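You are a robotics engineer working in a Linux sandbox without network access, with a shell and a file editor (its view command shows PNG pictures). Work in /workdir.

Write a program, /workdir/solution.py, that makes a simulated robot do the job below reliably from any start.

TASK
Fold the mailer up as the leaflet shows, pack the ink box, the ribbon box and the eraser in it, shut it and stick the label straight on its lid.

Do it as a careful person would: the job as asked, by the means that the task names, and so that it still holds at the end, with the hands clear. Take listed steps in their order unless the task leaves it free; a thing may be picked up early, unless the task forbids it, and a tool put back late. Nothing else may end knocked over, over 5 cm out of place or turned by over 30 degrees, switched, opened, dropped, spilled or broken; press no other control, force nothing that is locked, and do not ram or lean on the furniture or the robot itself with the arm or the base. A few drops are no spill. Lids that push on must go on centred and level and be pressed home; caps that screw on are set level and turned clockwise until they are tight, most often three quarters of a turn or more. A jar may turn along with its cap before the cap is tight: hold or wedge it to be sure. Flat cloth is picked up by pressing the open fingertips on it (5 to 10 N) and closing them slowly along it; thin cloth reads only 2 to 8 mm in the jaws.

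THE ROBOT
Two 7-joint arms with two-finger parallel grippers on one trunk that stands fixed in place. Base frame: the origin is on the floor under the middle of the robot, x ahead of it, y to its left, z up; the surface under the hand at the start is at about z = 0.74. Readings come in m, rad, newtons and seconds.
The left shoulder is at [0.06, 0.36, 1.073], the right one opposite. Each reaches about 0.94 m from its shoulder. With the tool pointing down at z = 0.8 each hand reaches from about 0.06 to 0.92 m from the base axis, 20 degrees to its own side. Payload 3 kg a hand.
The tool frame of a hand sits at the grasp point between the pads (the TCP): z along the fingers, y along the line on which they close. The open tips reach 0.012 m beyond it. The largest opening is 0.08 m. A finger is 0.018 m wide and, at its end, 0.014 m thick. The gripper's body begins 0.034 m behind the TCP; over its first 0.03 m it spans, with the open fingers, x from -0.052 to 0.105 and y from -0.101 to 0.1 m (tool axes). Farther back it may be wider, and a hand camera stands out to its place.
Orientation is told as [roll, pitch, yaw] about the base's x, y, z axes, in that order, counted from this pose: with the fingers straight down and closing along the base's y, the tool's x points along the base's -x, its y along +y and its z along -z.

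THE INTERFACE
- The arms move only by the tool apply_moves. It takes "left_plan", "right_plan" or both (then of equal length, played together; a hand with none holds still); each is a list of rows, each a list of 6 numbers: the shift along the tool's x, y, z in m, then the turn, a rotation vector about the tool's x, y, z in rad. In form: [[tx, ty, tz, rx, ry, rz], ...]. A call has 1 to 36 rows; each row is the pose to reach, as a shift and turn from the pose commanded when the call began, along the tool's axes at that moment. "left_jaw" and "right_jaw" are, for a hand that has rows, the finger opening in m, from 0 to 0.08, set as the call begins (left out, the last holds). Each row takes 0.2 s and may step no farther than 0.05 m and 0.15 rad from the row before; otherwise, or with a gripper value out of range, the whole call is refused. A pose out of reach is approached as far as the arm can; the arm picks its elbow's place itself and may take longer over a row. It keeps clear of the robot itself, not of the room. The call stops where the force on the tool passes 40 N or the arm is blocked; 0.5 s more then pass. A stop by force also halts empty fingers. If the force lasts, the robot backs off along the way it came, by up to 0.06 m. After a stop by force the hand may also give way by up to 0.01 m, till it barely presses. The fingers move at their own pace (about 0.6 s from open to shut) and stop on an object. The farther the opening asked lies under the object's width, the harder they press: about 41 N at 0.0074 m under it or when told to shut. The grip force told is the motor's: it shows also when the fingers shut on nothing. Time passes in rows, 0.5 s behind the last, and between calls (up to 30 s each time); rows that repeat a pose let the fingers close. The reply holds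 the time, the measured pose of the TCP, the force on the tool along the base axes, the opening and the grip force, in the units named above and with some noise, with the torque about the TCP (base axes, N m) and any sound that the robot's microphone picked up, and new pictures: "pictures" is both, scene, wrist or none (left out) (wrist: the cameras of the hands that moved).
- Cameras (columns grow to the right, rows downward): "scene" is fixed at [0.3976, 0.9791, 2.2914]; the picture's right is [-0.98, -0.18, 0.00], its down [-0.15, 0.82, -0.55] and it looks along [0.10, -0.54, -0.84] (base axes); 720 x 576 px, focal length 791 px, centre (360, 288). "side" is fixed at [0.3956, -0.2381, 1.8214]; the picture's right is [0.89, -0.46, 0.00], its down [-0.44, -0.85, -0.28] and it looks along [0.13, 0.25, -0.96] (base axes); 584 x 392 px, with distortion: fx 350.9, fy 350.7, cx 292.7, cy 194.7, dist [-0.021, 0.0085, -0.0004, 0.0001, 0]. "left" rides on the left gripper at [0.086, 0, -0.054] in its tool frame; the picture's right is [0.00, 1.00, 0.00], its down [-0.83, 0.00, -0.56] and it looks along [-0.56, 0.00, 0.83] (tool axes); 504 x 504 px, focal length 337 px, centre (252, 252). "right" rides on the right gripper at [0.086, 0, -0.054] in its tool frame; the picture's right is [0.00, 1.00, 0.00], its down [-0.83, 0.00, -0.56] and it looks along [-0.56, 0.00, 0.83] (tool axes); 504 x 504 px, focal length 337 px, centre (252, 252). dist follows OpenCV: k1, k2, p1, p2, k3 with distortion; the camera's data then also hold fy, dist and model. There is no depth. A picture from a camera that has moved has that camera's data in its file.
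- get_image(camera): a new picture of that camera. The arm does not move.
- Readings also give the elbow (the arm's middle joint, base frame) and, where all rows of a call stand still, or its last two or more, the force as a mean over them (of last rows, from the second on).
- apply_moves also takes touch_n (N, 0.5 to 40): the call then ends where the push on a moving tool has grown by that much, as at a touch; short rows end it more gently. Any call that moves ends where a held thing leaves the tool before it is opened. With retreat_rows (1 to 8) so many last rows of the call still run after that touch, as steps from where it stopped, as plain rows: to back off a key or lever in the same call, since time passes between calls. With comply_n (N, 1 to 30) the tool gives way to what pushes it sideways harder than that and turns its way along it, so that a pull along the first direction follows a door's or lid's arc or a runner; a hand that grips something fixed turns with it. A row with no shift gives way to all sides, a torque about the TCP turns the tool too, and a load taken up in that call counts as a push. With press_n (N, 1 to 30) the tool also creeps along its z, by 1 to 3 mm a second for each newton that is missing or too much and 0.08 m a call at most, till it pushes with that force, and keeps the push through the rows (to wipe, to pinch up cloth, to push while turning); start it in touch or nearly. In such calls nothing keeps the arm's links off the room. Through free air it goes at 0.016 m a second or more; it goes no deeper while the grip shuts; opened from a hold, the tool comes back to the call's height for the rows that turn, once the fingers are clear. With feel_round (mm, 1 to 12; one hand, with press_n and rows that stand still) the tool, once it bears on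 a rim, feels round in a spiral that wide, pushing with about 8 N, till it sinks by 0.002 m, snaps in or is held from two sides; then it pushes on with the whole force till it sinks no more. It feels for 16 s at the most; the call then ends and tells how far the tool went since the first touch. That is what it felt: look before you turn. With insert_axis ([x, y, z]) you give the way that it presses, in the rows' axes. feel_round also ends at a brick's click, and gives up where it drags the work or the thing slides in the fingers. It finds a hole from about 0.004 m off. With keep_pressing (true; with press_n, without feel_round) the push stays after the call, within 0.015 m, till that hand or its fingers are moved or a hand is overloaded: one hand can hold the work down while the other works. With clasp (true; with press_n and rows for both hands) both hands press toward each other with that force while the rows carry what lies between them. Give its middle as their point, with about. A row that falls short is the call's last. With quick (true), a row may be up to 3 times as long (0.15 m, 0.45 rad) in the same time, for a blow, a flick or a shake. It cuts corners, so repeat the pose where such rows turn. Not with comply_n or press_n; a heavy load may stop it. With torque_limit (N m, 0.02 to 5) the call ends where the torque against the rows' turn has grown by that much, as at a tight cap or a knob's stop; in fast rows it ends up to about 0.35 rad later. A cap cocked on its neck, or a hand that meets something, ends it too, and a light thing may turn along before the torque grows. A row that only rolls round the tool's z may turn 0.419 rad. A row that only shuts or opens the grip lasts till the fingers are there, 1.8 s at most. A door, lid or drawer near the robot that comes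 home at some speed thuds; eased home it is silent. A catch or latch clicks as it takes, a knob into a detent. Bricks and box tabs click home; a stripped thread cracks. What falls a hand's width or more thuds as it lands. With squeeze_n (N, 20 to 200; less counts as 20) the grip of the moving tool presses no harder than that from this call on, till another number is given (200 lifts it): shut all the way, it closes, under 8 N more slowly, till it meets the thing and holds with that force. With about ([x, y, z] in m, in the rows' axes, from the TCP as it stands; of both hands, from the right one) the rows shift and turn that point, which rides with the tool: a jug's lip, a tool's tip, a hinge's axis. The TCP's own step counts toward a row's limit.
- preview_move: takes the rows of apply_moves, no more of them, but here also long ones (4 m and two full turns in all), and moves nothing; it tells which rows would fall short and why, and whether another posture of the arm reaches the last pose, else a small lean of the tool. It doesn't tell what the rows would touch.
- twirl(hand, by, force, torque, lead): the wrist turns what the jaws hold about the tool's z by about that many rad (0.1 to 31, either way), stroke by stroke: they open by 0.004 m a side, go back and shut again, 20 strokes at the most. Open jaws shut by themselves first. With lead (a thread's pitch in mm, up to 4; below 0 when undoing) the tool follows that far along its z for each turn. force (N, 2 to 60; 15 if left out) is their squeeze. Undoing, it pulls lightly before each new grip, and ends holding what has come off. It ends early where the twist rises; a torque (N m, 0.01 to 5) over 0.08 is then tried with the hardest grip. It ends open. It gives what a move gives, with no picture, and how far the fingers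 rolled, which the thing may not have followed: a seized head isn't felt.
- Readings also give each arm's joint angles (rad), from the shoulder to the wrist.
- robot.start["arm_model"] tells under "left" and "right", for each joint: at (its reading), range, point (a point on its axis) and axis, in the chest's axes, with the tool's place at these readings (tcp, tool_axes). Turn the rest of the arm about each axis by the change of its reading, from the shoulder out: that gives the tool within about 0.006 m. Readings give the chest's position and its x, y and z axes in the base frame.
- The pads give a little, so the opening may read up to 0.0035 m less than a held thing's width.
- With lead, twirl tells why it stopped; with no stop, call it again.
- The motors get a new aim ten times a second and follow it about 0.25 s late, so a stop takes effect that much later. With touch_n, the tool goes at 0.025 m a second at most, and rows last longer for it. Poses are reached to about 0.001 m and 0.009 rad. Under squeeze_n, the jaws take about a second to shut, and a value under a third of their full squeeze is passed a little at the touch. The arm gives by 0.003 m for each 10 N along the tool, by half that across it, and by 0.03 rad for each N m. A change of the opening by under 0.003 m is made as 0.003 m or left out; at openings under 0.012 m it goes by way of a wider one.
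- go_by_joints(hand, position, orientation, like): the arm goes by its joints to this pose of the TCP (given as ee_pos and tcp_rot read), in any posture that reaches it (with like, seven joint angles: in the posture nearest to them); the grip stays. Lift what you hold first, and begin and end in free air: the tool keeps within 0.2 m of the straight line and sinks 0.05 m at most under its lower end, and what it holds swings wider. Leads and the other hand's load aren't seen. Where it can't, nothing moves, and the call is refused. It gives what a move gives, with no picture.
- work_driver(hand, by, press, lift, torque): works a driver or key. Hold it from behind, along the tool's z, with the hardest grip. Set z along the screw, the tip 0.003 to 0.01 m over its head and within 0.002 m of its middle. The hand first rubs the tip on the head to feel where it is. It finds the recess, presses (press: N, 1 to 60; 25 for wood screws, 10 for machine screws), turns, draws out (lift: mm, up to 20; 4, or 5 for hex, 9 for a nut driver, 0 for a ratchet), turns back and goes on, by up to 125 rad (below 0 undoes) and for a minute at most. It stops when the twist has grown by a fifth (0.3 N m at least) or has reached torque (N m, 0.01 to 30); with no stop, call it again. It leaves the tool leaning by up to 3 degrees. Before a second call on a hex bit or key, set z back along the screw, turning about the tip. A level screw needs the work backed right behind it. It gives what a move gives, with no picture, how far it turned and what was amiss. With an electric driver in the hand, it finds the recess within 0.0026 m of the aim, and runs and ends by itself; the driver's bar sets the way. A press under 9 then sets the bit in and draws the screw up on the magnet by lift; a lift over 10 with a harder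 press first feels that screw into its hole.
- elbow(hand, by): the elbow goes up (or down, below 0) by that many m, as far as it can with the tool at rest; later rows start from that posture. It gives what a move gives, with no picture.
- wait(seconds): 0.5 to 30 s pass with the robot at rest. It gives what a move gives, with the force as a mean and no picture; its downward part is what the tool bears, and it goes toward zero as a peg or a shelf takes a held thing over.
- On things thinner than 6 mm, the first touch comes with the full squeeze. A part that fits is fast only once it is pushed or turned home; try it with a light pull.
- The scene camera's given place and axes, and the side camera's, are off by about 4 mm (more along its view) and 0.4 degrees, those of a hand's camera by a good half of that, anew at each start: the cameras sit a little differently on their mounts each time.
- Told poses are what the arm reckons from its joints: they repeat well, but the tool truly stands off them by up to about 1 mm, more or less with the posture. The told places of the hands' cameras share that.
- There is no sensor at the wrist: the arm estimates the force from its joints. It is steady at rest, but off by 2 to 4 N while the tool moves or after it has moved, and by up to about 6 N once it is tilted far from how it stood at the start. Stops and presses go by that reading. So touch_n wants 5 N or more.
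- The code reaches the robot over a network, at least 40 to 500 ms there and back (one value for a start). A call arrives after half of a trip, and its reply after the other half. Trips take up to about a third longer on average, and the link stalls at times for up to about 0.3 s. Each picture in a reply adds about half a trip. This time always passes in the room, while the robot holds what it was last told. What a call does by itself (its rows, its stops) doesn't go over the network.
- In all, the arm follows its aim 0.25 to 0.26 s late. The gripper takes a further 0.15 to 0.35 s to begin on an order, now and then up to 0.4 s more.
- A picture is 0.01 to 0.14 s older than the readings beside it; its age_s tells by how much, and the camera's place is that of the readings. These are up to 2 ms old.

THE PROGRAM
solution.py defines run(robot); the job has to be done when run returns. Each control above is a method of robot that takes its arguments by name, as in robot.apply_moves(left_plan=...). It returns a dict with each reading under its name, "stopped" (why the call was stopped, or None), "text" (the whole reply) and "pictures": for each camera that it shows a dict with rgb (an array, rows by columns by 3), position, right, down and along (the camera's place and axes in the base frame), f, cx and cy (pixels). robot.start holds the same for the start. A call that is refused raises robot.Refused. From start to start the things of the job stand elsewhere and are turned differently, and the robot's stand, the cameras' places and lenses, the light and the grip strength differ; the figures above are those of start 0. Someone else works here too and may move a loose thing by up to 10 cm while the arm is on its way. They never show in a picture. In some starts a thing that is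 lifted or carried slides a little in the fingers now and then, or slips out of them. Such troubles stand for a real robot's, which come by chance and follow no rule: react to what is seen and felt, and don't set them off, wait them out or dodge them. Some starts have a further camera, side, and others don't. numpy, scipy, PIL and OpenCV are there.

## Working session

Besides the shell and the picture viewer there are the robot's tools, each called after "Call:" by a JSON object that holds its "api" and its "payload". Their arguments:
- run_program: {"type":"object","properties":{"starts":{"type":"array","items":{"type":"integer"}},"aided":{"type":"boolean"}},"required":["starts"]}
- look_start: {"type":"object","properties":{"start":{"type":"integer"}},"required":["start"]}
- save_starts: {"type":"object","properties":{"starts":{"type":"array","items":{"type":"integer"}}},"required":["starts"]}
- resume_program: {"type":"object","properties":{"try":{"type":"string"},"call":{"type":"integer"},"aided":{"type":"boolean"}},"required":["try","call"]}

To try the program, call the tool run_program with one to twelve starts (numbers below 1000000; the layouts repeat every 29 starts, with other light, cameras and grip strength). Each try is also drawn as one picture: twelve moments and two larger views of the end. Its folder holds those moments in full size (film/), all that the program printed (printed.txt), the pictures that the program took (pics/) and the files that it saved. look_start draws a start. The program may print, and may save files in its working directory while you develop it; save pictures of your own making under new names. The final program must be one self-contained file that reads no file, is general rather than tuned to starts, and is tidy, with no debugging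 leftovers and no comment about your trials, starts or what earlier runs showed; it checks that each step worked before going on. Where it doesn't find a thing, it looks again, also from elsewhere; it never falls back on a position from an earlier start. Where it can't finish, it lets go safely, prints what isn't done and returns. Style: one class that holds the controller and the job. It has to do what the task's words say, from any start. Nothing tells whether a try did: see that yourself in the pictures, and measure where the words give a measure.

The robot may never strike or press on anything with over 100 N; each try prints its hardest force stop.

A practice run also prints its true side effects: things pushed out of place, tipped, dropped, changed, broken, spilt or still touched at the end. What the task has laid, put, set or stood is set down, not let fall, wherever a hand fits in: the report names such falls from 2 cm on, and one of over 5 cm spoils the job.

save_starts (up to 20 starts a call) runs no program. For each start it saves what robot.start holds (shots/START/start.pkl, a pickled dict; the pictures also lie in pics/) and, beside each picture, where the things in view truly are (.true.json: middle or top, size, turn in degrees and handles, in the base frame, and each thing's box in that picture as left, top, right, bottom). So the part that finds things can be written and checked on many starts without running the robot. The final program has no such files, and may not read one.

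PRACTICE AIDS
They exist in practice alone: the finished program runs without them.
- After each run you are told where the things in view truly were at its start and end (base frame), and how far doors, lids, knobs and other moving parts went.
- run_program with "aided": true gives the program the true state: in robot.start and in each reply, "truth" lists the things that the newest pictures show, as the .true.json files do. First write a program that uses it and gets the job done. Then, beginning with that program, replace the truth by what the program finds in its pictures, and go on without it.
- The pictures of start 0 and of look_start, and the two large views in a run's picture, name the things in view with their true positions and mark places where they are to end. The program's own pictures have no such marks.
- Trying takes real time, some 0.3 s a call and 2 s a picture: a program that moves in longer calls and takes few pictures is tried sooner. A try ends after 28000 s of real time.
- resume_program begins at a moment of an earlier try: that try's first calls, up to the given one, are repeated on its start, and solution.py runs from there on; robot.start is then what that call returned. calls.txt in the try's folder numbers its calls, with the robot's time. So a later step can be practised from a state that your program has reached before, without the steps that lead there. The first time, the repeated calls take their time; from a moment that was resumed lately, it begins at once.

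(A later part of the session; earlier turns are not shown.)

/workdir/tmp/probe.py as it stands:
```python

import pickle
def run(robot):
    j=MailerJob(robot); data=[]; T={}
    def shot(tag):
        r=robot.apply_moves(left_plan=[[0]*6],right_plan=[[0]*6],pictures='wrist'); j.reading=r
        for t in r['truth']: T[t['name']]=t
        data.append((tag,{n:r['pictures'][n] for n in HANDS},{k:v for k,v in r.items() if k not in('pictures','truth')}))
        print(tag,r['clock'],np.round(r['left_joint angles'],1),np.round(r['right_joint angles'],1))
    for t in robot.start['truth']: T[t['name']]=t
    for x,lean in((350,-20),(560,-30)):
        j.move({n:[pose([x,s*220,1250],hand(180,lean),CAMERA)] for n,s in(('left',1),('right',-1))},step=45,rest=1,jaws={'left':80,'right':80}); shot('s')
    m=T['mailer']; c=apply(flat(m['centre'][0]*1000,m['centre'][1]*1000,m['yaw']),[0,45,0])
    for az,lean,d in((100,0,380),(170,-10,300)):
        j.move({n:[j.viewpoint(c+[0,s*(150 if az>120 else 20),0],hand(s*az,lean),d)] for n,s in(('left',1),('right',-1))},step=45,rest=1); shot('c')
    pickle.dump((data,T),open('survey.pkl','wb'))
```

View /workdir/runs/166_start410/film.png

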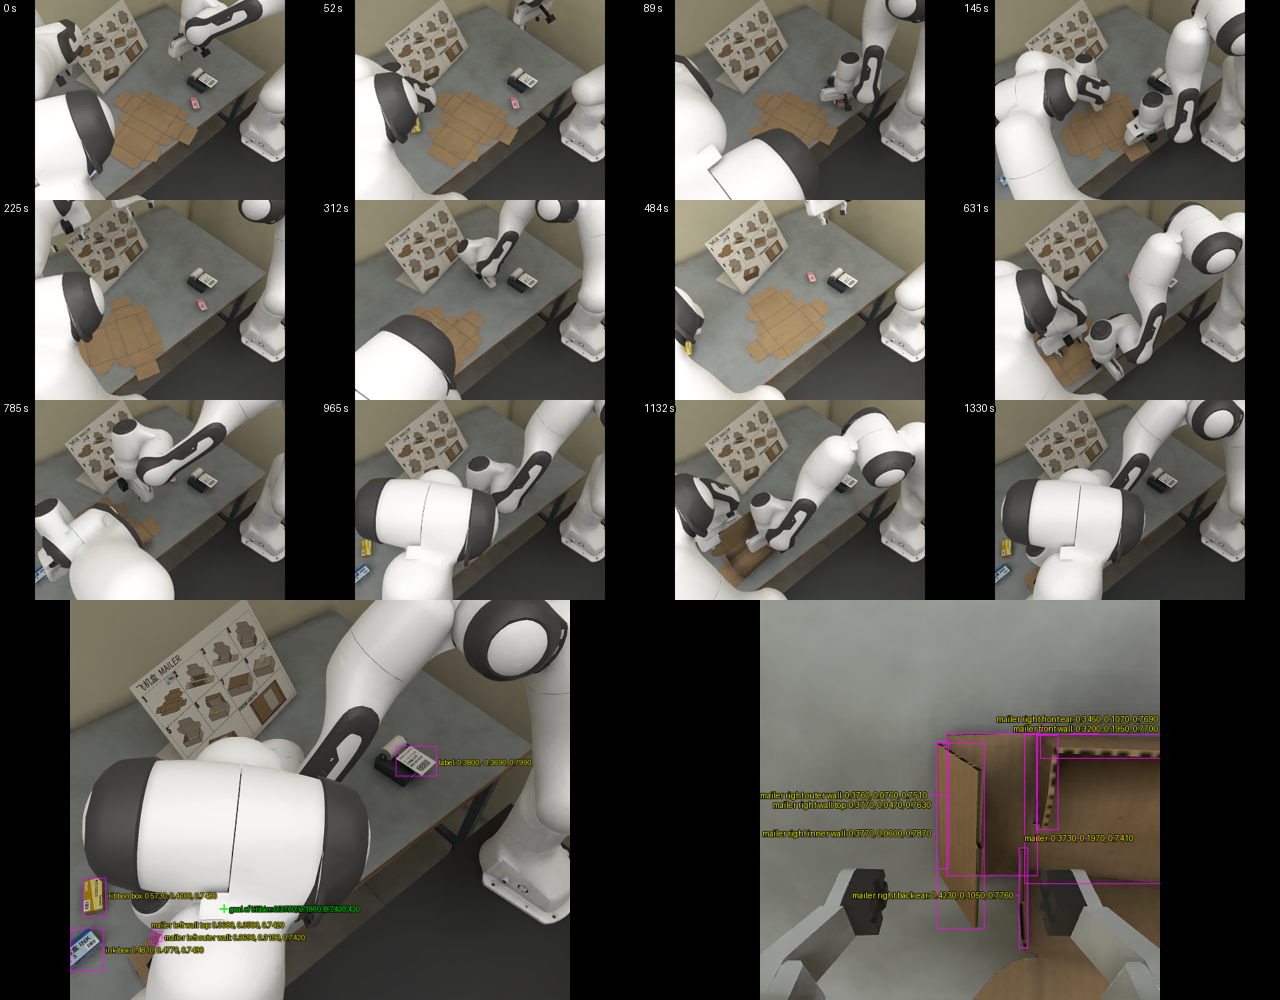

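```bash
cd /workdir; cat src/d_table.py
```

```text
    # ---------------------------------------------------------------- the table

    @staticmethod
    def cells(points):
        """The map's column and row at these points."""
        return (np.asarray(points)[..., 1::-1] - GRID[0, 0, 1::-1]) / CELL

    def lookup(self, chart, points):
        column, row = np.moveaxis(np.round(self.cells(points)).astype(int), -1, 0)
        return chart[row.clip(0, chart.shape[0] - 1), column.clip(0, chart.shape[1] - 1)]

    @staticmethod
    def distances(mask):
        """The distance of each cell from the mask, negative inside it."""
        mask = np.uint8(mask)
        return CELL * (cv2.distanceTransform(1 - mask, cv2.DIST_L2, 5) - cv2.distanceTransform(mask, cv2.DIST_L2, 5))

    def footprint(self, places):
        """The cells that the flat blank covers in any of these frames."""
        mask = np.zeros(GRID.shape[:2], np.uint8)
        for place in places:
            for name in PANELS:
                self.paint(mask, self.cells(self.panel_corners({name: place}, name, 0)))
        return mask

    def item_outline(self, item):
        length, width, _ = ITEMS[item]
        return apply(self.items[item],
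                     corners(np.linspace(-length, length, 5) / 2, np.linspace(-width, width, 3) / 2, [0]))

    def overview(self, shift=0):
        """Views of the whole table from above."""
        views = []
        for x, y, lean in ((400, 280, -28), (540, 150, -20)):
            for name in self.in_turn(shift):
                self.travel(name, pose([x, shift - y * SIGN[name], 1250], hand(180, lean), CAMERA), jaw=80)
            views += self.look()
        return views

    def find_blank(self, views):
        """Locates the flat blank anywhere on the table."""
        pixels = [self.project(view, GRID) for view in views]
        seen = sum(self.sample(view['clear'], at) for view, at in zip(views, pixels))
        card = sum(self.sample((2 * view['card'] - 1) * view['clear'], at) for view, at in zip(views, pixels))
        card = (card / np.maximum(seen, 1)).astype(np.float32)
        best, middle = -np.inf, 56
        for yaw in range(0, 360, 4):
            template = self.footprint([flat(*GRID[middle, middle, :2], yaw)])[:2 * middle + 1, :2 * middle + 1]
            score = cv2.filter2D(card, -1, template / template.sum(), borderType=cv2.BORDER_CONSTANT)
            if score.max() > best:
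                best, self.base = score.max(), flat(*GRID.reshape(-1, 3)[score.argmax(), :2], yaw)
        if best < 0.5:
            return False
        for name in HANDS:
            own = [view for view in views if view['hand'] == name]
            frames = self.panel_frames(self.base, self.angle)
            tints = np.concatenate([view['tint'][cv2.erode(self.silhouette(view, frames) & view['clear'],
                                                           np.ones((15, 15), np.uint8)) > 0] for view in own])
            if len(tints) > 500:
                self.brown[name] = np.median(tints, axis=0)
            for view in own:
                view['card'] = self.cardness(view)
        self.fit(views, windows=(12, 12, 8, 8))
        return True

    def chart(self, views):
        """Maps the table's near edge, the distance from things that must not be touched, and the distance
        from where the table is not free."""
        bare = np.zeros(GRID.shape[:2], np.uint8)
        for view in views:
            neutral = np.linalg.norm(cv2.blur(view['tint'], (5, 5)), axis=2) < 0.04
            light = view['light'] / np.median(view['light'][neutral & (view['clear'] > 0)])
            even = cv2.morphologyEx(np.log(light), cv2.MORPH_GRADIENT, np.ones((3, 3), np.uint8)) < 0.12
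            mask = np.uint8(neutral & even & (light > 0.5) & (light < 1.4)) & view['clear']
            _, labels, stats, _ = cv2.connectedComponentsWithStats(cv2.erode(mask, np.ones((5, 5), np.uint8)),
                                                                   connectivity=4)
            mask = np.uint8((stats[:, cv2.CC_STAT_AREA] > 2500)[labels] & (labels > 0))
            bare |= self.sample(cv2.dilate(mask, np.ones((7, 7), np.uint8)), self.project(view, GRID))
        loose = self.footprint([self.base])
        for item in self.items:
            self.paint(loose, self.cells(self.item_outline(item)))
        free = bare | cv2.dilate(loose, np.ones((7, 7), np.uint8))
        share = free[:, abs(GRID[0, :, 1]) < 450].mean(1) - 0.65
        first = np.cumsum(share[GRID[:, 0, 0] < 550][::-1])[::-1].argmax()
        self.edge = GRID[first, 0, 0]
        free[:first + 2] = 1
        blocked = cv2.morphologyEx(1 - free, cv2.MORPH_OPEN, np.ones((4, 4), np.uint8))
        _, regions = cv2.connectedComponents(1 - blocked, connectivity=4)
        blocked = regions != self.lookup(regions, self.base[:3, 3])
        blocked[GRID[..., 0] < 150] = True
        self.room = self.distances(blocked)
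        self.footing = self.distances(blocked | (GRID[..., 0] < self.edge))

    def survey(self):
        """Finds the flat blank, the items and the free table; looks from elsewhere if one is missing."""
        for shift in (0, 90, -90):
            views = self.overview(shift)
            found = {item: self.find_item(views, item) for item in ITEMS}
            if self.find_blank(views) and all(place is not None for place in found.values()):
                self.items, self.label = found, self.spot_label(views)
                return self.chart(views)
        raise RuntimeError('the blank and the three items were not all found')

    def rim(self, places):
        """Points along the flat blank's edge for each of the places (x, y, yaw)."""
        contour = max(cv2.findContours(self.footprint([flat(500, 0, 0)]), cv2.RETR_EXTERNAL, cv2.CHAIN_APPROX_NONE)[0],
                      key=len)[::3, 0]
        return self.spread(GRID[contour[:, 1], contour[:, 0], :2] - (500, 0), places)

    @staticmethod
    def spread(points, places):
        """The mailer's points (x, y) in the world for each of the places (x, y, yaw)."""
        x, y, yaw = np.moveaxis(np.asarray(places, float)[..., None], -2, 0)
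        u, v = np.transpose(points)
        return np.stack([x + u * cos(yaw) - v * sin(yaw), y + u * sin(yaw) + v * cos(yaw)], -1)

    def work_place(self, former):
        """Where to fold: lid away from the robot, the hands' sweep clear, the front wall on the table.
        The `former` choice holds unless another is far from it and clearly better."""
        places = corners(np.arange(330, 600, 5), np.arange(-40, 180, 5), [-90])
        zone = np.array(WORK_ZONE + [(-x, y) for x, y in WORK_ZONE[::-1]])
        zone = np.linspace(zone, np.roll(zone, 1, 0), 12).reshape(-1, 2)
        zone = np.r_[zone, 0.8 * zone, 0.6 * zone]
        clearance = self.lookup(self.room, self.spread(zone, places)).min(1)
        cost = (np.maximum(15 - clearance, 0) / 2) ** 2 + (np.maximum(self.edge + 140 - places[:, 0], 0) / 3) ** 2
        cost += (((places[:, :2] - (470, 20)) / (25, 40)) ** 2).sum(1)
        best = places[(cost - 8 * (places == former).all(1)).argmin()].astype(float)
        return best if former is None or abs(best - former).max() > 30 else former

    def route(self, goal):
        """Places that take the blank to the goal: slide, turn about its middle, slide."""
        middle = [(0, 45)]
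        start = np.array([*self.base[:2, 3], heading(self.base)])
        ends = self.spread(middle, [start, goal])[:, 0]
        pivots = np.r_[ends, corners(np.arange(self.edge + 90, 720, 20), np.arange(-160, 280, 20))]
        short = wrap(goal[2] - start[2])
        best, lowest = None, np.inf
        for turn in (short, short - 360 * np.sign(short)):
            steps = np.linspace(0, 1, 2 + int(abs(turn) / 5))
            yaws = start[2] + turn * np.r_[np.zeros(12), steps, np.ones(12)]
            centres = np.concatenate([np.linspace(ends[0], pivots, 12, endpoint=False), [pivots] * len(steps),
                                      np.linspace(pivots, ends[1], 13)[1:]]).swapaxes(0, 1)
            routes = np.dstack([centres - self.spread(middle, np.c_[0 * yaws, 0 * yaws, yaws])[:, 0],
                                np.broadcast_to(yaws, centres.shape[:2])])
            clearance = self.lookup(self.room, self.rim(routes)).min(2)
            cost = (np.maximum(25 - clearance, 0) ** 2).sum(1) + 2 * abs(turn)
            cost += np.linalg.norm(np.diff(centres, axis=1), axis=2).sum(1)
            if cost.min() < lowest:
                best, lowest = routes[cost.argmin()], cost.min()
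        moving = np.r_[True, abs(np.diff(best, axis=0)).max(1) > 1e-6]
        return best[moving]

    def swept(self, route):
        """The distance from all that the blank and the fingers will pass over or that the lid will screen off."""
        mask = self.footprint([flat(*place) for place in route])
        for zone in (LOW_ZONE, BEHIND_LID):
            self.paint(mask, self.cells(self.spread(zone + [(-x, y) for x, y in zone], route[-1])))
        return self.distances(mask)

    def comfort(self, name, target):
        """How far (mm or degrees) a pose with the fingers about down is from the limits of reach and of the wrist."""
        offset = (apply(target, (0, 0, -WRIST)) - SHOULDER[name])[:2]
        twist = self.twist(name, target) + SIGN[name] * np.degrees(np.arctan2(offset[1], offset[0]))
        return min(795 - np.linalg.norm(offset), self.wrist_room(name, raised(target, 25)), 290 - twist, twist)

    def clearance(self, target):
        """How far the hand's outline is from things that must not be touched; the tray is one, once it stands."""
        outline = apply(target, HAND_OUTLINE)
        beyond = abs(apply(np.linalg.inv(self.base), outline)[:, :2] - (0, 35)) - (115, 90)
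        return min(self.lookup(self.room, outline).min(), beyond.max(1).min() if self.angle['back'] > 45 else np.inf)

    def pins(self, route):
        """Fingertip poses in two opposite corners between ear and side flap, and how many places of the route
        they can take the blank through."""
        frames = [flat(*place) for place in route]
        options = []
        for across, along in ((1, 1), (1, -1), (-1, 1), (-1, -1)):
            choices = {}
            for name in HANDS:
                corner = SIGN[name] * np.array([across, along, 0])
                choices[name] = []
                for azimuth, lean in corners((0, 90, 180, 270), (0, 20)):
                    half = np.array([14, 9, 0] if azimuth % 180 else [9, 14, 0])
                    notch = pose(corner * (137, 53.5, 0) + (0, 0, 1.9), rot('y', -corner[0] * lean))
                    pin = notch @ pose(corner * half, hand(azimuth))
                    path = [frame @ pin for frame in frames]
                    margins = [min(self.clearance(target), self.comfort(name, target),
                                   -SIGN[name] * (target[1, 3] - frame[1, 3]) - 20)
                               for target, frame in zip(path, frames)]
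                    margins = np.minimum.accumulate(margins)
                    jumps = abs(np.diff([self.twist(name, target) for target in path],
                                        prepend=self.twist(name, path[0])))
                    margins[np.cumsum(jumps > 90) > 0] = -1
                    choices[name].append((margins, lean, pin, corner))
            for left in choices['left']:
                for right in choices['right']:
                    count = int((np.minimum(left[0], right[0]) > 0).sum())
                    ease = min(left[0][max(count - 1, 0)], 40) + min(right[0][max(count - 1, 0)], 40)
                    strain = sum(abs(self.twist(name, frames[count // 2] @ pin) - 150) / 200 + lean
                                 for name, (_, lean, pin, _) in zip(HANDS, (left, right)))
                    options.append((count + ease / 10 - strain, count, {'left': left[2:], 'right': right[2:]}))
        return max((option for option in options if option[1] > 1), key=lambda option: option[0],
                   default=(0, 0, None))[1:]

    def slide_blank(self, route):
        """Cages the blank between two shut fingertips and takes it along the route as far as the arms allow."""
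        count, pins = self.pins(route)
        if not count:
            raise RuntimeError('no room to take hold of the blank')
        outside = {name: pose(corner * 9) @ pin for name, (pin, corner) in pins.items()}
        for name in HANDS:
            self.travel(name, self.base @ raised(outside[name], 90), jaw=0)
        expected = self.base
        if self.fit(self.look(), calibrate=True) < 0.5 or np.linalg.norm((self.base - expected)[:2, 3]) > 15:
            return
        self.settle({name: self.base @ raised(outside[name], 6) for name in HANDS})
        self.move({name: [self.base @ outside[name]] for name in HANDS}, step=1)
        self.move({name: [self.base @ pin] for name, (pin, _) in pins.items()}, step=4)
        frames = [flat(*place) for place in route[1:count]]
        self.move({name: [frame @ pin for frame in frames] for name, (pin, _) in pins.items()}, step=12, turn=3, rest=2)
        self.move({name: [frames[-1] @ outside[name], frames[-1] @ raised(outside[name], 10)]
                   for name in HANDS}, step=6)

    # ---------------------------------------------------------------- the items

    def grip_pose(self, name, item, place, anyhow=False):
        """The roomiest way to take the item, were it in this place: the margin, the pose and the span in the jaws.
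        For packing it is taken upright by its width; `anyhow`, the eraser may be taken from any side and aslant."""
        length, width, _ = ITEMS[item]
        others = [self.item_outline(other) for other in self.items if other != item]
        ways, options = [(azimuth, 0, shift) for azimuth in (0, 180) for shift in (0, 12)], []
        if anyhow and item == 'eraser':
            ways += [(azimuth, lean, 0) for azimuth in (0, 180, 90, 270) for lean in (0, 20, 30)]
        for azimuth, lean, shift in ways:
            span = length if azimuth % 180 else width
            target = place @ pose([0, 0, 6 + lean / 12], hand(azimuth, -lean), (-shift, 0, 0))
            fingers = apply(target, corners((-9, 9), np.array([-1, 1]) * (min(span + 22, 80) / 2 + 14), [0]))
            gap = min(np.linalg.norm((fingers[:, None] - other)[..., :2], axis=2).min() for other in others)
            margin = min(self.clearance(target), self.clearance(target @ pose([0, 0, -3 * lean])),
                         self.comfort(name, target), gap - 8, 20)
            cost = shift / 3 + lean / 2 + 6 * (span == length) + abs(self.twist(name, target) - 150) / 60
            options.append((margin - cost + 30 * (margin >= 3), margin, target, span))
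        return max(options, key=lambda option: option[0])[1:]

    def leeway(self, name, item, start, bearing, distance):
        """The margin that a hand has as it shifts the item this way from the pose `start`, and then in taking it."""
        place, there = self.items[item], pose([*polar(distance, bearing), 0])
        others = np.array([self.items[other][:2, 3] for other in self.items if other != item])
        return min(self.grip_pose(name, item, there @ place)[0], self.lookup(self.footing, (there @ place)[:3, 3]) - 45,
                   *(min(self.comfort(name, end), self.lookup(self.room, apply(end, HAND_OUTLINE)).min())
                     for end in (start, there @ start)),
                   np.linalg.norm(others - place[:2, 3] - polar(distance + 40, bearing), axis=1).min() - 90)

    def drag(self, name, item):
        """Draws an item that can't be gripped where it lies to where it can, with the shut fingertips on its top."""
        place, options = self.items[item], []
        for bearing, distance, azimuth, lean in corners(*SHIFTS, (90, 180, 270), (20, 30)):
            way = np.array([cos(bearing), sin(bearing), 0])
            turn = rot('z', bearing) @ rot('y', lean) @ hand(azimuth - bearing)
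            top = pose(place[:3, 3] - 11 * way + (0, 0, ITEMS[item][2] + 4), turn)
            low = min(apply(top, HAND_OUTLINE)[:, 2].min() - TABLE - 20, 0)
            cost = (distance + abs(azimuth - 180) + lean) / 10 - low
            options.append((self.leeway(name, item, top, bearing, distance) - cost, top, pose(distance * way)))
        _, top, there = max(options, key=lambda option: option[0])
        self.travel(name, raised(top, 12), height=210, jaw=0)
        self.lead('right')
        self.feel(name, (0, 0, -1), 7, first=11, stiffness=2.5, limit=25)
        self.move({name: [there @ self.aim[name]]}, step=6, rest=2)
        self.lift(name, 70)
        self.items[item] = there @ place

    def shift(self, name, item):
        """Takes an item as it can be taken and sets it down nearby, where it can be taken for packing."""
        grip, options = self.pick(name, item, anyhow=True), []
        if grip is not None:
            for bearing, distance in corners(*SHIFTS):
                there = pose([*polar(distance, bearing), 0]) @ self.aim[name]
                margin = min(self.grip_pose(name, item, there @ np.linalg.inv(grip))[0], self.clearance(there))
                options.append((margin + self.leeway(name, item, self.aim[name], bearing, distance) - distance / 10,
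                                there))
            self.set_down(name, item, grip, max(options, key=lambda option: option[0])[1], 12)
        self.let_go(name)

    def set_down(self, name, item, grip, there, lift):
        self.glide(name, [raised(self.aim[name], lift), raised(there, lift), raised(there, 8)], step=20)
        self.move({name: [raised(there, 0.5)]}, step=3, touch_n=6)
        self.items[item] = there @ np.linalg.inv(grip)

    def pick(self, name, item, anyhow=False):
        """Takes the item from the table. Returns the hand's pose in the item's frame, or None if it wasn't caught."""
        for _ in range(4):
            if self.grip_pose(name, item, self.items[item], anyhow=True)[0] < 3:
                self.drag(name, item)
            elif self.grip_pose(name, item, self.items[item], anyhow)[0] < 3:
                self.shift(name, item)
            _, target, _ = self.grip_pose(name, item, self.items[item], anyhow)
            self.travel(name, raised(target, 85), height=210 if self.angle['back'] > 45 else 110, jaw=80)
            expected, found = self.items[item], self.find_item(self.look([name]), item)
            if found is None:
                return None
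            self.items[item] = found
            if np.linalg.norm((found - expected)[:2, 3]) < 20:
                break
        _, target, span = self.grip_pose(name, item, self.items[item], anyhow)
        if abs(wrap(heading(target) - heading(self.aim[name]))) > 20:
            self.travel(name, raised(target, 85))
        self.settle({name: raised(target, 25)}, jaw=min(span + 22, 80))
        if self.move({name: [target]}, step=5, touch_n=7) and self.aim[name][2, 3] > TABLE + 12:
            return None
        self.move({name: [target]}, rest=5, jaw=0)
        return np.linalg.inv(self.items[item]) @ target if self.holds(name, span) else None

    def holds(self, name, span):
        return abs(1000 * self.reading[name + '_opening'] - span) < 7

    def let_go(self, name, play=12):
        """Opens the jaws a little, draws the fingers out along their length and lifts the hand."""
        self.move({name: [self.aim[name]]}, rest=4, jaw=min(round(1000 * self.reading[name + '_opening']) + play, 80))
        clear = self.aim[name] @ pose([0, 0, -50])
        self.glide(name, [clear, at_least(clear, self.aim[name][2, 3] - TABLE + 70)], step=20)

    def park(self, item, swept):
        """Sets an item down where nothing will pass."""
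        name = self.packer(item)
        self.withdraw(PARTNER[name])
        grip = self.pick(name, item, anyhow=True)
        if grip is not None:
            here = self.aim[name]
            spots = GRID[::2, ::2].reshape(-1, 3)
            radius = np.linalg.norm(spots[:, :2] - SHOULDER[name][:2], axis=1)
            cost = np.linalg.norm(spots[:, :2] - here[:2, 3], axis=1) + 2 * np.maximum(abs(radius - 500) - 130, 0)
            sides = self.item_outline(item) - here[:3, 3]
            cost += 40 * np.maximum(28 - self.lookup(swept, spots[:, None] + sides).min(1), 0)
            cost += 40 * np.maximum(65 - self.lookup(self.footing, spots), 0)
            for other in self.items.keys() - {item}:
                cost += 40 * np.maximum(105 - np.linalg.norm(spots[:, :2] - self.items[other][:2, 3], axis=1), 0)
            outline = apply(here, HAND_OUTLINE) - here[:3, 3]
            cost += 20 * np.maximum(20 - self.lookup(self.room, spots[:, None] + outline).min(1), 0)
            ways = np.linspace(here[:3, 3], spots, 10)[1:, :, None]
            blocked = self.lookup(self.room, ways + outline).min((0, 2)) < 0
            best = (cost + 150 * blocked).argmin()
            there = pose([*spots[best, :2], here[2, 3]], here[:3, :3])
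            self.set_down(name, item, grip, there, 90 if blocked[best] else 26)
        self.let_go(name)

    def make_room(self):
        """Clears the items away and brings the blank to the place for folding."""
        goal = None
        for _ in range(14):
            self.persist(self.survey)
            goal = self.work_place(goal)
            arrived = abs(self.base[:2, 3] - goal[:2]).max() < 10 and abs(wrap(heading(self.base) - goal[2])) < 3
            route = self.route(goal)
            swept = self.swept(route)
            margin = 0 if arrived else 12
            crowding = [item for item in ITEMS if self.lookup(swept, self.item_outline(item)).min() < margin]
            if arrived and not crowding:
                return
            for item in crowding:
                self.attempt(lambda: self.park(item, swept))
            if not crowding:
                self.attempt(lambda: self.slide_blank(route))
        raise RuntimeError('the blank could not be brought to a clear place')
```

```bash
cd /workdir; cat src/g_job.py; cat dev/mk.sh; cat dev/peek.py; ls dev; ls runs | grep -E "start(4|33|62|91|120|149|178|294|323|352|381|410)$"
```

```text
    # ---------------------------------------------------------------- the job

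    def ensure(self, step, check, tries=4):
        """Does a step, and does it again until the check finds that it has worked."""
        for _ in range(tries):
            self.attempt(step)
            if self.persist(check):
                return
        raise RuntimeError('the step did not work')

    def attempt(self, action):
        """Does something that may fail."""
        try:
            action()
        except RuntimeError as trouble:
            self.recover(trouble)

    def persist(self, action):
        """What the action returns, after a second go if there was trouble."""
        try:
            return action()
        except RuntimeError as trouble:
            self.recover(trouble)
        return action()

    def prepare(self):
        self.make_room()
        if not (self.persist(self.calibrate) or self.calibrate()):
            raise RuntimeError('the blank does not look as it should')

    def raise_walls(self):
        flaps, ears = ['lid', 'tuck'], ['left front ear', 'right front ear']
        self.ensure(self.fold_front, lambda: self.inspect({'front': 68}) < 20)
        self.ensure(self.fold_back, lambda: self.inspect({'back': 60}, ['front', *flaps]) < 15)
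        self.ensure(self.crease_front, lambda: self.inspect({'front': 86}, ['back', *flaps, *ears]) < 7)

    def turn_ears_in(self):
        for side in HANDS:
            ears = {f'{side} front ear': 75, f'{side} back ear': 75}
            self.ensure(lambda: self.fold_ears(side), lambda: self.inspect(ears, ['front', 'back', 'lid', 'tuck']) < 14)

    def roll_sides(self):
        for side in ('right', 'left'):
            self.ensure(lambda: self.fold_side(side), lambda: self.side_latched(side))

    def pack_items(self):
        for item in ITEMS:
            for _ in range(5):
                self.attempt(lambda: self.pack(item))
                self.persist(lambda: self.locate(item))
                if self.seated(item):
                    break
            if not self.in_tray(item):
                raise RuntimeError(f'the {item} could not be packed')
        self.persist(lambda: self.inspect({}, ['lid', 'tuck']))

    def shut_lid(self):
        flaps = {'left wing': 95, 'right wing': 95, 'tuck': 54}
        self.ensure(self.fold_lid_flaps, lambda: self.inspect(flaps, ['lid']) < 12 and len(self.creased) == 2)
        self.ensure(self.shut, lambda: self.inspect({'lid': 90}) < 10)
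        if self.ajar:
            raise RuntimeError('something keeps the lid from going home')

    def stick_label(self):
        self.ensure(self.peel_label, self.label_held, tries=5)
        self.attempt(self.lay_label)
        self.ensure(self.rub_label, self.labelled, tries=2)

    def work(self):
        """Does the whole job, or as much of it as can be done."""
        steps = [self.prepare, self.raise_walls, self.turn_ears_in, self.roll_sides, self.pack_items, self.shut_lid,
                 self.stick_label]
        try:
            while steps:
                steps[0]()
                steps.pop(0)
            for name in HANDS:
                self.withdraw(name)
        except (RuntimeError, ValueError, self.robot.Refused) as trouble:
            self.recover(trouble)
        print('not done: ' + ', '.join(step.__name__.replace('_', ' ') for step in steps) if steps else 'done')


def run(robot):
    MailerJob(robot).work()
#!/bin/bash
# usage: mk.sh 'python body of run(robot)'
cd /workdir; (cat src/*.py | sed '/^def run(robot)/,$d'; cat dev/stub.py dev/probe.py; echo "def run(robot):"; echo "$1" | sed 's/^/    /') > solution.py; python3 -m pyflakes solution.py 2>/dev/null; python3 -m py_compile solution.py
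import numpy as np
def run(robot):
    s=robot.start
    for h in('left','right'): print(h,np.round(1e3*np.array(s[h+'_ee_pos']),1),np.round(np.degrees(s[h+'_tcp_rot'])),s[h+'_wrist_force'],s.get(h+'_mean force'),s[h+'_opening'],s[h+'_grasp_force'])
    print(s.get('stopped'),[l for l in s['text'].split('\n') if 'heard' in l])
    T={}
    for c in('scene','right','left'):
        r=robot.get_image(camera=c); T.update({t['name']:t for t in r['truth']})
    print(T['mailer']['centre'],T['mailer']['yaw'],T['mailer']['tilt'],{n[7:]:round(t['now']) for n,t in T.items() if 'now' in t})
L.sh
__pycache__
arms.py
chk.py
cols.py
dry.py
e1.py
ed.py
exp_latch.py
final.sh
final_119.py
final_120.py
final_132.py
final_142.py
final_144.py
final_147.py
final_149.py
final_158.py
final_165.py
fk.py
ik.py
land.py
last.sh
lat.sh
layouts.py
lc.sh
lg.sh
lib.py
lt.sh
mk.sh
model.py
mont.py
n1.py
n2.py
n3.py
n4.py
n5.py
n6.py
n7.py
n8.py
n8b.py
peek.py
pl.py
plan_sim.py
post.py
probe.py
rect.py
steps.py
stub.py
t1.py
t2.py
t3.py
t4.py
t5.py
tops.py
v372.py
vt.py
wrap.py
099_start4
104_start4
108_start4
113_start33
115_start33
120_start120
121_start120
122_start120
123_start120
124_start120
128_start149
129_start178
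133_start294
143_start323
149_start381
166_start410
```

```bash
cd /workdir; for r in 129_start178 133_start294 143_start323 149_start381; do echo "== $r"; cat runs/$r/printed.txt | head -20; ls runs/$r; done; cat dev/stub.py; cat dev/probe.py | head -60; cat dev/lt.sh
```

```text
== 129_start178
done
calls.txt
film
film.png
log.txt
look_005_left.pkl
look_005_right.pkl
look_010_left.pkl
look_010_right.pkl
look_017_left.pkl
look_028_left.pkl
look_041_right.pkl
look_054_left.pkl
look_054_right.pkl
look_059_left.pkl
look_059_right.pkl
look_066_left.pkl
look_066_right.pkl
look_078_left.pkl
look_078_right.pkl
look_083_left.pkl
look_083_right.pkl
look_090_left.pkl
look_090_right.pkl
look_104_left.pkl
look_104_right.pkl
look_109_left.pkl
look_109_right.pkl
look_114_left.pkl
look_114_right.pkl
look_124_left.pkl
look_124_right.pkl
look_129_left.pkl
look_129_right.pkl
look_135_left.pkl
look_139_left.pkl
look_145_right.pkl
look_149_right.pkl
look_154_left.pkl
look_154_right.pkl
look_187_left.pkl
look_187_right.pkl
look_229_left.pkl
look_229_right.pkl
look_251_left.pkl
look_251_right.pkl
look_274_left.pkl
look_274_right.pkl
look_298_left.pkl
look_298_right.pkl
look_359_left.pkl
look_359_right.pkl
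look_413_left.pkl
look_413_right.pkl
look_419_left.pkl
look_432_left.pkl
look_436_left.pkl
look_449_left.pkl
look_454_right.pkl
look_465_right.pkl
look_471_left.pkl
look_471_right.pkl
look_512_left.pkl
look_512_right.pkl
look_528_left.pkl
look_528_right.pkl
look_540_left.pkl
look_540_right.pkl
look_546_right.pkl
look_563_left.pkl
look_601_left.pkl
look_601_right.pkl
look_606_left.pkl
marks.txt
pics
printed.txt
solution.py
state_10.pkl
state_109.pkl
state_129.pkl
state_187.pkl
state_229.pkl
state_251.pkl
state_274.pkl
state_298.pkl
state_345.pkl
state_359.pkl
state_400.pkl
state_413.pkl
state_432.pkl
state_449.pkl
state_465.pkl
state_471.pkl
state_512.pkl
state_528.pkl
state_540.pkl
state_546.pkl
state_550.pkl
state_554.pkl
state_556.pkl
state_563.pkl
state_566.pkl
state_571.pkl
state_59.pkl
state_601.pkl
state_606.pkl
state_610.pkl
state_83.pkl
== 133_start294
trouble: the ribbon box was not caught
done
calls.txt
film
film.png
log.txt
look_005_left.pkl
look_005_right.pkl
look_010_left.pkl
look_010_right.pkl
look_017_left.pkl
look_028_left.pkl
look_041_right.pkl
look_054_left.pkl
look_054_right.pkl
look_059_left.pkl
look_059_right.pkl
look_065_left.pkl
look_065_right.pkl
look_076_left.pkl
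look_076_right.pkl
look_082_left.pkl
look_082_right.pkl
look_087_left.pkl
look_098_left.pkl
look_110_left.pkl
look_110_right.pkl
look_115_left.pkl
look_115_right.pkl
look_120_left.pkl
look_131_left.pkl
look_143_left.pkl
look_143_right.pkl
look_148_left.pkl
look_148_right.pkl
look_154_left.pkl
look_154_right.pkl
look_168_left.pkl
look_168_right.pkl
look_173_left.pkl
look_173_right.pkl
look_178_left.pkl
look_178_right.pkl
look_187_left.pkl
look_187_right.pkl
look_193_left.pkl
look_193_right.pkl
look_199_left.pkl
look_199_right.pkl
look_210_left.pkl
look_210_right.pkl
look_215_left.pkl
look_215_right.pkl
look_221_left.pkl
look_225_left.pkl
look_231_right.pkl
look_235_right.pkl
look_241_left.pkl
look_241_right.pkl
look_271_left.pkl
look_271_right.pkl
look_312_left.pkl
look_312_right.pkl
look_335_left.pkl
look_335_right.pkl
look_357_left.pkl
look_357_right.pkl
look_384_left.pkl
look_384_right.pkl
look_444_left.pkl
look_444_right.pkl
look_499_left.pkl
look_499_right.pkl
look_505_left.pkl
look_518_left.pkl
look_523_left.pkl
look_533_left.pkl
look_538_left.pkl
look_538_right.pkl
look_543_left.pkl
look_543_right.pkl
look_548_left.pkl
look_561_left.pkl
look_567_right.pkl
look_578_right.pkl
look_583_left.pkl
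look_583_right.pkl
look_625_left.pkl
look_625_right.pkl
look_641_left.pkl
look_641_right.pkl
look_653_left.pkl
look_653_right.pkl
look_659_right.pkl
look_677_left.pkl
look_716_left.pkl
look_716_right.pkl
look_721_left.pkl
marks.txt
pics
printed.txt
solution.py
state_10.pkl
state_115.pkl
state_148.pkl
state_173.pkl
state_193.pkl
state_215.pkl
state_271.pkl
state_312.pkl
state_335.pkl
state_357.pkl
state_384.pkl
state_430.pkl
state_444.pkl
state_486.pkl
state_499.pkl
state_518.pkl
state_543.pkl
state_561.pkl
state_578.pkl
state_583.pkl
state_59.pkl
state_625.pkl
state_641.pkl
state_653.pkl
state_659.pkl
state_663.pkl
state_667.pkl
state_669.pkl
state_677.pkl
state_680.pkl
state_685.pkl
state_716.pkl
state_721.pkl
state_725.pkl
state_82.pkl
== 143_start323
done
calls.txt
film
film.png
log.txt
look_005_left.pkl
look_005_right.pkl
look_010_left.pkl
look_010_right.pkl
look_016_left.pkl
look_027_left.pkl
look_041_right.pkl
look_054_left.pkl
look_054_right.pkl
look_059_left.pkl
look_059_right.pkl
look_064_left.pkl
look_075_left.pkl
look_087_left.pkl
look_087_right.pkl
look_092_left.pkl
look_092_right.pkl
look_098_left.pkl
look_098_right.pkl
look_110_left.pkl
look_110_right.pkl
look_116_left.pkl
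look_116_right.pkl
look_123_left.pkl
look_123_right.pkl
look_137_left.pkl
look_137_right.pkl
look_142_left.pkl
look_142_right.pkl
look_148_left.pkl
look_152_left.pkl
look_158_right.pkl
look_162_right.pkl
look_167_left.pkl
look_167_right.pkl
look_196_left.pkl
look_196_right.pkl
look_238_left.pkl
look_238_right.pkl
look_272_left.pkl
look_272_right.pkl
look_307_left.pkl
look_307_right.pkl
look_328_left.pkl
look_328_right.pkl
look_350_left.pkl
look_350_right.pkl
look_375_left.pkl
look_375_right.pkl
look_441_left.pkl
look_441_right.pkl
look_495_left.pkl
look_495_right.pkl
look_501_left.pkl
look_514_left.pkl
look_518_left.pkl
look_530_left.pkl
look_535_right.pkl
look_546_right.pkl
look_552_left.pkl
look_552_right.pkl
look_594_left.pkl
look_594_right.pkl
look_610_left.pkl
look_610_right.pkl
look_622_left.pkl
look_622_right.pkl
look_628_right.pkl
look_647_left.pkl
look_685_left.pkl
look_685_right.pkl
look_690_left.pkl
marks.txt
pics
printed.txt
solution.py
state_10.pkl
state_116.pkl
state_142.pkl
state_196.pkl
state_238.pkl
state_272.pkl
state_307.pkl
state_328.pkl
state_350.pkl
state_375.pkl
state_427.pkl
state_441.pkl
state_482.pkl
state_495.pkl
state_514.pkl
state_530.pkl
state_546.pkl
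state_552.pkl
state_59.pkl
state_594.pkl
state_610.pkl
state_622.pkl
state_628.pkl
state_632.pkl
state_637.pkl
state_639.pkl
state_647.pkl
state_650.pkl
state_655.pkl
state_685.pkl
state_690.pkl
state_693.pkl
state_92.pkl
== 149_start381
trouble: nothing was felt where the card should be
done
calls.txt
film
film.png
pics
printed.txt
solution.py


# ======================= dev stub
import os, pickle, time, sys, traceback
SH={'mailer front wall':'front','mailer back wall':'back','mailer lid':'lid','mailer tuck flap':'tuck'}
for s_ in HANDS:
    for a_,b_ in(('front ear','front ear'),('back ear','back ear'),('outer wall','outer'),('wall top','ridge'),('inner wall','inner'),('lid wing','wing')): SH[f'mailer {s_} {a_}']=f'{s_} {b_}'
def ab(n): return n if ' ' not in n else n[0].upper()+''.join(w[0] for w in n.split()[1:])
class Spy:
    def __init__(s,r):
        s.r=r; s.start=r.start; s.Refused=r.Refused; s.n=0; s.T={}; s.now={}; s.job=None; s.f=open('log.txt','w'); s.up(r.start)
    def up(s,r):
        if 'truth' in r:
            s.now={t['name']:t for t in r['truth']}; s.moved=''
            for n in('mailer','label feeder',*ITEMS):
                if n in s.now and n in s.T:
                    d=1e3*(np.array(s.now[n]['centre'])-s.T[n]['centre'])
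                    if np.linalg.norm(d)>(3 if n=='label feeder' else 14): s.moved+=f" MOVED {n} {d.round()} {wrap(s.now[n]['yaw']-s.T[n]['yaw']):.0f}"
            s.T.update(s.now)
    def line(s,r,names=HANDS):
        j=s.job; o=''
        if 'left_ee_pos' not in r: return o
        B=np.eye(4) if j.base is None else np.linalg.inv(j.base)
        for h in names:
            R=Rotation.from_euler('xyz',r[h+'_tcp_rot']).as_matrix()@hand(180); p=apply(B,1e3*np.array(r[h+'_ee_pos'])+R[:,2]*TIP); F=B[:3,:3]@r.get(h+'_mean force',r[h+'_wrist_force'])
            o+=f" {h[0].upper()}({p[0]:.1f},{p[1]:.1f},{p[2]:.1f}) F({F[0]:.0f},{F[1]:.0f},{F[2]:.0f}) o{r[h+'_opening']*1e3:.1f}g{r[h+'_grasp_force']:.0f} q{r[h+'_joint angles'][2]:.1f},{r[h+'_joint angles'][4]:.1f},{r[h+'_joint angles'][5]:.1f}"
        m=s.now.get('mailer')
        if m and j.base is not None:
            p=apply(B,1e3*np.array(m['centre'])); o+=f" M({p[0]:.0f},{p[1]:.0f},{p[2]:.0f} y{wrap(m['yaw']-heading(j.base)):.0f} t{m['tilt']})"
        t=s.now.get('label')
        if t and s.lab and j.label is not None:
            F=np.linalg.inv(j.label) if np.linalg.norm(1e3*np.array(t['centre'])-j.label[:3,3])<100 else B; p=apply(F,1e3*np.array(t['centre'])); o+=f" LAB({p[0]:.0f},{p[1]:.0f},{p[2]:.0f} y{wrap(t['yaw']+heading(F)):.0f} t{t['tilt']})"
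        o+=' '+' '.join(f"{ab(SH[n])}={t['now']:.0f}" for n,t in sorted(s.now.items(),key=lambda x:SH.get(x[0],'')) if n in SH and abs(t['now'])>.7)
        o+=getattr(s,'moved','')
        if r.get('stopped'): o+=' STOP '+r['stopped'][:110]
        for l in r['text'].split('\n'):
            if any(w in l for w in('heard','short','leant','out of reach')): o+=' | '+l[:160]
        return o
    check=told=lab=both=False
    def margin(s,a):
        hs=[h for h in HANDS if h+'_plan' in a]; j=s.job
        if len(hs)!=1: return ''
        h=hs[0]; rows=np.array(a[h+'_plan']); A=j.aim[h]; d=apply(j.aim[PARTNER[h]],(0,0,-100))-apply(A,rows[-1,:3]*1000+(0,0,-100)); d[2]=0
        if np.linalg.norm(d)>420 or abs(rows[:,:3]).max()<.008: return ''
        d=A[:3,:3].T@d/np.linalg.norm(d); o=''
        for m in(24,12):
            t=s.r.preview_move(**{h+'_plan':(rows+[*d*m/1000,0,0,0]).tolist()})['text']; s.n+=1
            if 'short by' not in t: break
            o=f' MARGIN<{m} '+re.search(r'row \d+: [^;]*',t).group(0)[:50]+f'/{len(rows)}'
        return o
    def __getattr__(s,k):
        fn=getattr(s.r,k)
        def call(**a):
            mg=s.margin(a) if k=='apply_moves' and s.check else ''
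            r=fn(**a); s.n+=1; s.up(r); names=[h for h in HANDS if h+'_plan' in a or a.get('hand')==h]
            if k=='go_by_joints' and not s.told: s.told=True; s.f.write(r['text'][:300].replace('\n',' / ')+' ... '+r['text'][-200:].replace('\n',' / ')+'\n')
            fr=[f.name for f in traceback.extract_stack() if f.filename==__file__ or f.filename.endswith('solution.py')]
            fr=[f for f in fr if f not in('run','call','move','go','wrapped','<module>','ensure','<lambda>','work')]
            if s.both: names=HANDS
            s.f.write(f"[{s.n}] {r.get('clock',0):.0f}s {'.'.join(fr[-2:])}{s.line(r,names)}{mg}\n"); s.f.flush(); return r
        return call
def dev(robot,stages,resume=None,check=False):
    spy=Spy(robot); spy.check=check; j=MailerJob(spy); spy.job=j
    if resume:
        import glob
        S=pickle.load(open(glob.glob('/workdir/runs/%s/state_%d.pkl'%resume)[0],'rb')); j.__dict__.update({k:v for k,v in S.items() if v is not None}); spy.n=resume[1]
    mf=open('marks.txt','w')
    sv=j.overview
    def overview(*a):
        V=sv(*a); pickle.dump(([{k:v for k,v in w.items() if k in('hand','told','f','cx','cy')} for w in V],spy.T),open('views_%d.pkl'%spy.n,'wb')); return V
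    dv=j.develop
    def develop(name,pic):
        pickle.dump((name,pic,{k:v for k,v in j.reading.items() if k!='pictures'},{k:v for k,v in j.__dict__.items() if k in('base','angle','mount','grey','brown','items')},spy.now),open('look_%03d_%s.pkl'%(spy.n,name),'wb')); return dv(name,pic)
    j.develop=develop
    def mark(tag):
        pickle.dump({k:v for k,v in j.__dict__.items() if k not in('robot','reading') and not callable(v)},open('state_%d.pkl'%spy.n,'wb'))
        print(f'[{spy.n}] {j.reading["clock"]:.0f}s',tag,spy.line(j.reading,()),flush=True,file=mf)
    fl=j.find_label
    def find_label(): spy.lab=True; fl()
    j.find_label=find_label
    en=j.ensure
    def ensure(*a,**k): en(*a,**k); mark('ok')
    j.ensure=ensure
    j.mark=mark; j.spy=lambda: spy
    for st in stages:
        try: (st(j) if callable(st) else eval('j.'+st))
        except RuntimeError as e: print('FAILED',st,e); mark('fail'); break
        mark(st if isinstance(st,str) else st.__name__)
def at323(j):
    j.lead('right'); j.spy().both=True; j.base=np.eye(4); P=j.placed(pose([-85,62,46],hand(90,35))); B=j.aim['left']@np.linalg.inv(P)
    R=j.placed(j.astride(91,62,23,(0,0,-47),-6)); yaw=heading(B); rz=flat(0,0,yaw)
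    o=(j.aim['right'][:3,3]-apply(rz,R[:3,3])+j.aim['left'][:3,3]-apply(rz,P[:3,3]))/2; j.base=flat(o[0],o[1],yaw); print(j.base[:3,3],yaw)
    j.angle.update({'front':85,'back':60,'lid':22,**{f'{s} {e} ear':77 for s in HANDS for e in('front','back')}}); j.jaw={'left':80,'right':46}
    j.aim={'left':j.base@P,'right':j.base@R}
def rest323(j):
    j.palm((85, 61.5, 21), (79, 60, 10), (72, 57, 0), (67, 54, 0), (68, 54, 0), rest=2)
    j.latch(72)
def wrist_pics(robot):
    am=robot.apply_moves
    class W:
        def __getattr__(s,k): return getattr(robot,k)
        def apply_moves(s,**a): return am(**{'pictures':'both',**a})
    return W()
def at335(j):
    j.lead('right'); j.base=flat(384.4,23.9,-88.25)
    j.angle.update({'front':85,'back':60,'lid':22,**{f'{s} {e} ear':77 for s in HANDS for e in('front','back')}}); j.jaw={}
    j.recover('test')
    if j.persist(lambda: j.side_latched('right')): print('taken as latched')
    j.mark('seen')
ALL=['prepare()','raise_walls()','turn_ears_in()','roll_sides()','pack_items()','shut_lid()','stick_label()']
def dropper(j):
    where={'ink box':-58,'ribbon box':48,'eraser':38}; c=j.carry; done=set(); pk=j.pack; cur=[None]
    def pack(i): cur[0]=i; pk(i)
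    def carry(name,way):
        i=cur[0]
        if i in done: return c(name,way)
        done.add(i); p=way[2].copy(); p[0,3]=where[i]; c(name,[*way[:2],p]); j.go(name,p,jaw=ITEMS[i][1]+8,rest=4); j.go(name,p,jaw=0,rest=4); j.go(name,*way[2:])
    j.pack=pack; j.carry=carry
def crease(j): j.ensure(j.crease_front, lambda: j.inspect({'front': 86}, ['back','lid','tuck','left front ear','right front ear']) < 7)

def reachtest(j):
    j.withdraw('left'); j.withdraw('right')
    for (x,y) in ((239,-312),(230,-360),(220,-420)):
      b=np.degrees(np.arctan2(y+360,x-60)); o=''
      for lean in (25,30,35):
        for az in (0,-45,-90,-135,180,135):
            turn=rot('z',b)@rot('y',lean)@hand(az); top=pose([x-11*cos(b),y-11*sin(b),TABLE+21],turn); w=np.array([cos(b),sin(b),0])
            tw=(j.twist('right',j.aim['right'])+j.twist('right',top))/2
            path=[pose([480,-380,1000],hand(-tw)),pose(150*w+(0,0,150))@top,pose(40*w+(0,0,40))@top,top,pose(100*w)@top]
            t=j.robot.preview_move(right_plan=j.rows('right',path))['text']; m=re.search(r'row \d+: [^;]*',t)
            print(x,y,lean,az,'tw%.0f'%j.twist('right',top),m.group(0)[:90] if 'short by' in t else 'ok')
    for (x,y) in ((239,-312),(230,-360)):
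        for az in (71,161,251):
            top=pose([x,y,TABLE+6],hand(az)); path=[pose([450,0,950],hand(az)),raised(top,85),top]
            t=j.robot.preview_move(left_plan=j.rows('left',path))['text']; m=re.search(r'row \d+: [^;]*',t)
            print('left',x,y,az,m.group(0)[:90] if 'short by' in t else 'ok')
def escapes(j):
    j.aim={n:j.measured(n) for n in HANDS}; A=j.aim['left']; print(j.reading['left_joint angles'], j.wrist_room('left',A), A[:3,3])
    def t(tag,*P):
        x=j.robot.preview_move(left_plan=j.rows('left',list(P)))['text']; m=re.search(r'row \d+: [^)]*',x)
        print(tag,m.group(0)[:120] if 'short by' in x else 'ok')
    for i in range(3):
        for s in (-40,-15,-4,4,15,40): t(f'shift {i} {s}',pose(s*np.eye(3)[i])@A)
    for a in 'xyz':
        for s in (-20,-8,-3,3,8,20): t(f'rot {a} {s}',pose(A[:3,3],rot(a,s)@A[:3,:3]))
    for by in (0.03,-0.03):
        try:
            r=j.robot.elbow(hand='left',by=by); print(by,r['left_joint angles'],r['text'][-200:].replace('\n',' / '))
        except j.robot.Refused as e: print(e)
def slip(j,az,lean,slant,pts,jaw=24):
    j.spy().lab=True; j.aim={n:j.measured(n) for n in HANDS}
    turn,rise=rot('x',slant)@hand(az,lean),4*abs(sin(lean))-FEEDER
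    P=[j.label@pose([0,y,z+rise],turn) for y,z in ((-20,125),(pts[0][0],85),*pts)]
    j.move({'right':[pose(AIR,P[0][:3,:3]),P[0]]},turn=5,jaw=jaw); j.settle({'right':P[1]})
    for p in P[2:]: j.move({'right':[p]},step=2,rest=2)
    j.move({'right':[P[-1]]},jaw=0,rest=5)
def trials(j,az,lean,variants,n=8):
    sp=j.spy(); sp.lab=True; j.aim={n:j.measured(n) for n in HANDS}; rng=np.random.default_rng(1)
    lab=lambda: apply(np.linalg.inv(j.label),1e3*np.array(sp.now['label']['centre']))
    first=True
    for tag,slant,jaw,step,pts in variants:
        turn,rise=rot('x',slant)@hand(az,lean),4*abs(sin(lean))-FEEDER
        at=lambda y,z,x=0: j.label@pose([x,y,z+rise],turn)
        if first: j.move({'right':[pose(AIR,at(0,0)[:3,:3]),at(-20,125)]},turn=5,jaw=jaw); first=False
        o=''
        for k in range(n):
            j.settle({'right':at(-38,85)},jaw=jaw); y0=lab()[1]
            if y0>7: break
            dy,dz,dx=rng.uniform(-1.5,1.5),rng.uniform(-1,1),rng.uniform(-2,2)
#!/bin/bash
sed -E 's/ q[-0-9.,]+//g; s/ L(be|fe|i|o|r|w)=[-0-9]+//g; s/ (tuck|Rw|Rbe|Rfe|front|lid|Ro)=[-0-9]+//g; s/ [0-9]+s [a-z_0-9.]+//; s/STOP stopped in//' /workdir/runs/$1/log.txt | sed -n ${2:-1},${3:-999}p | cut -c1-170
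```

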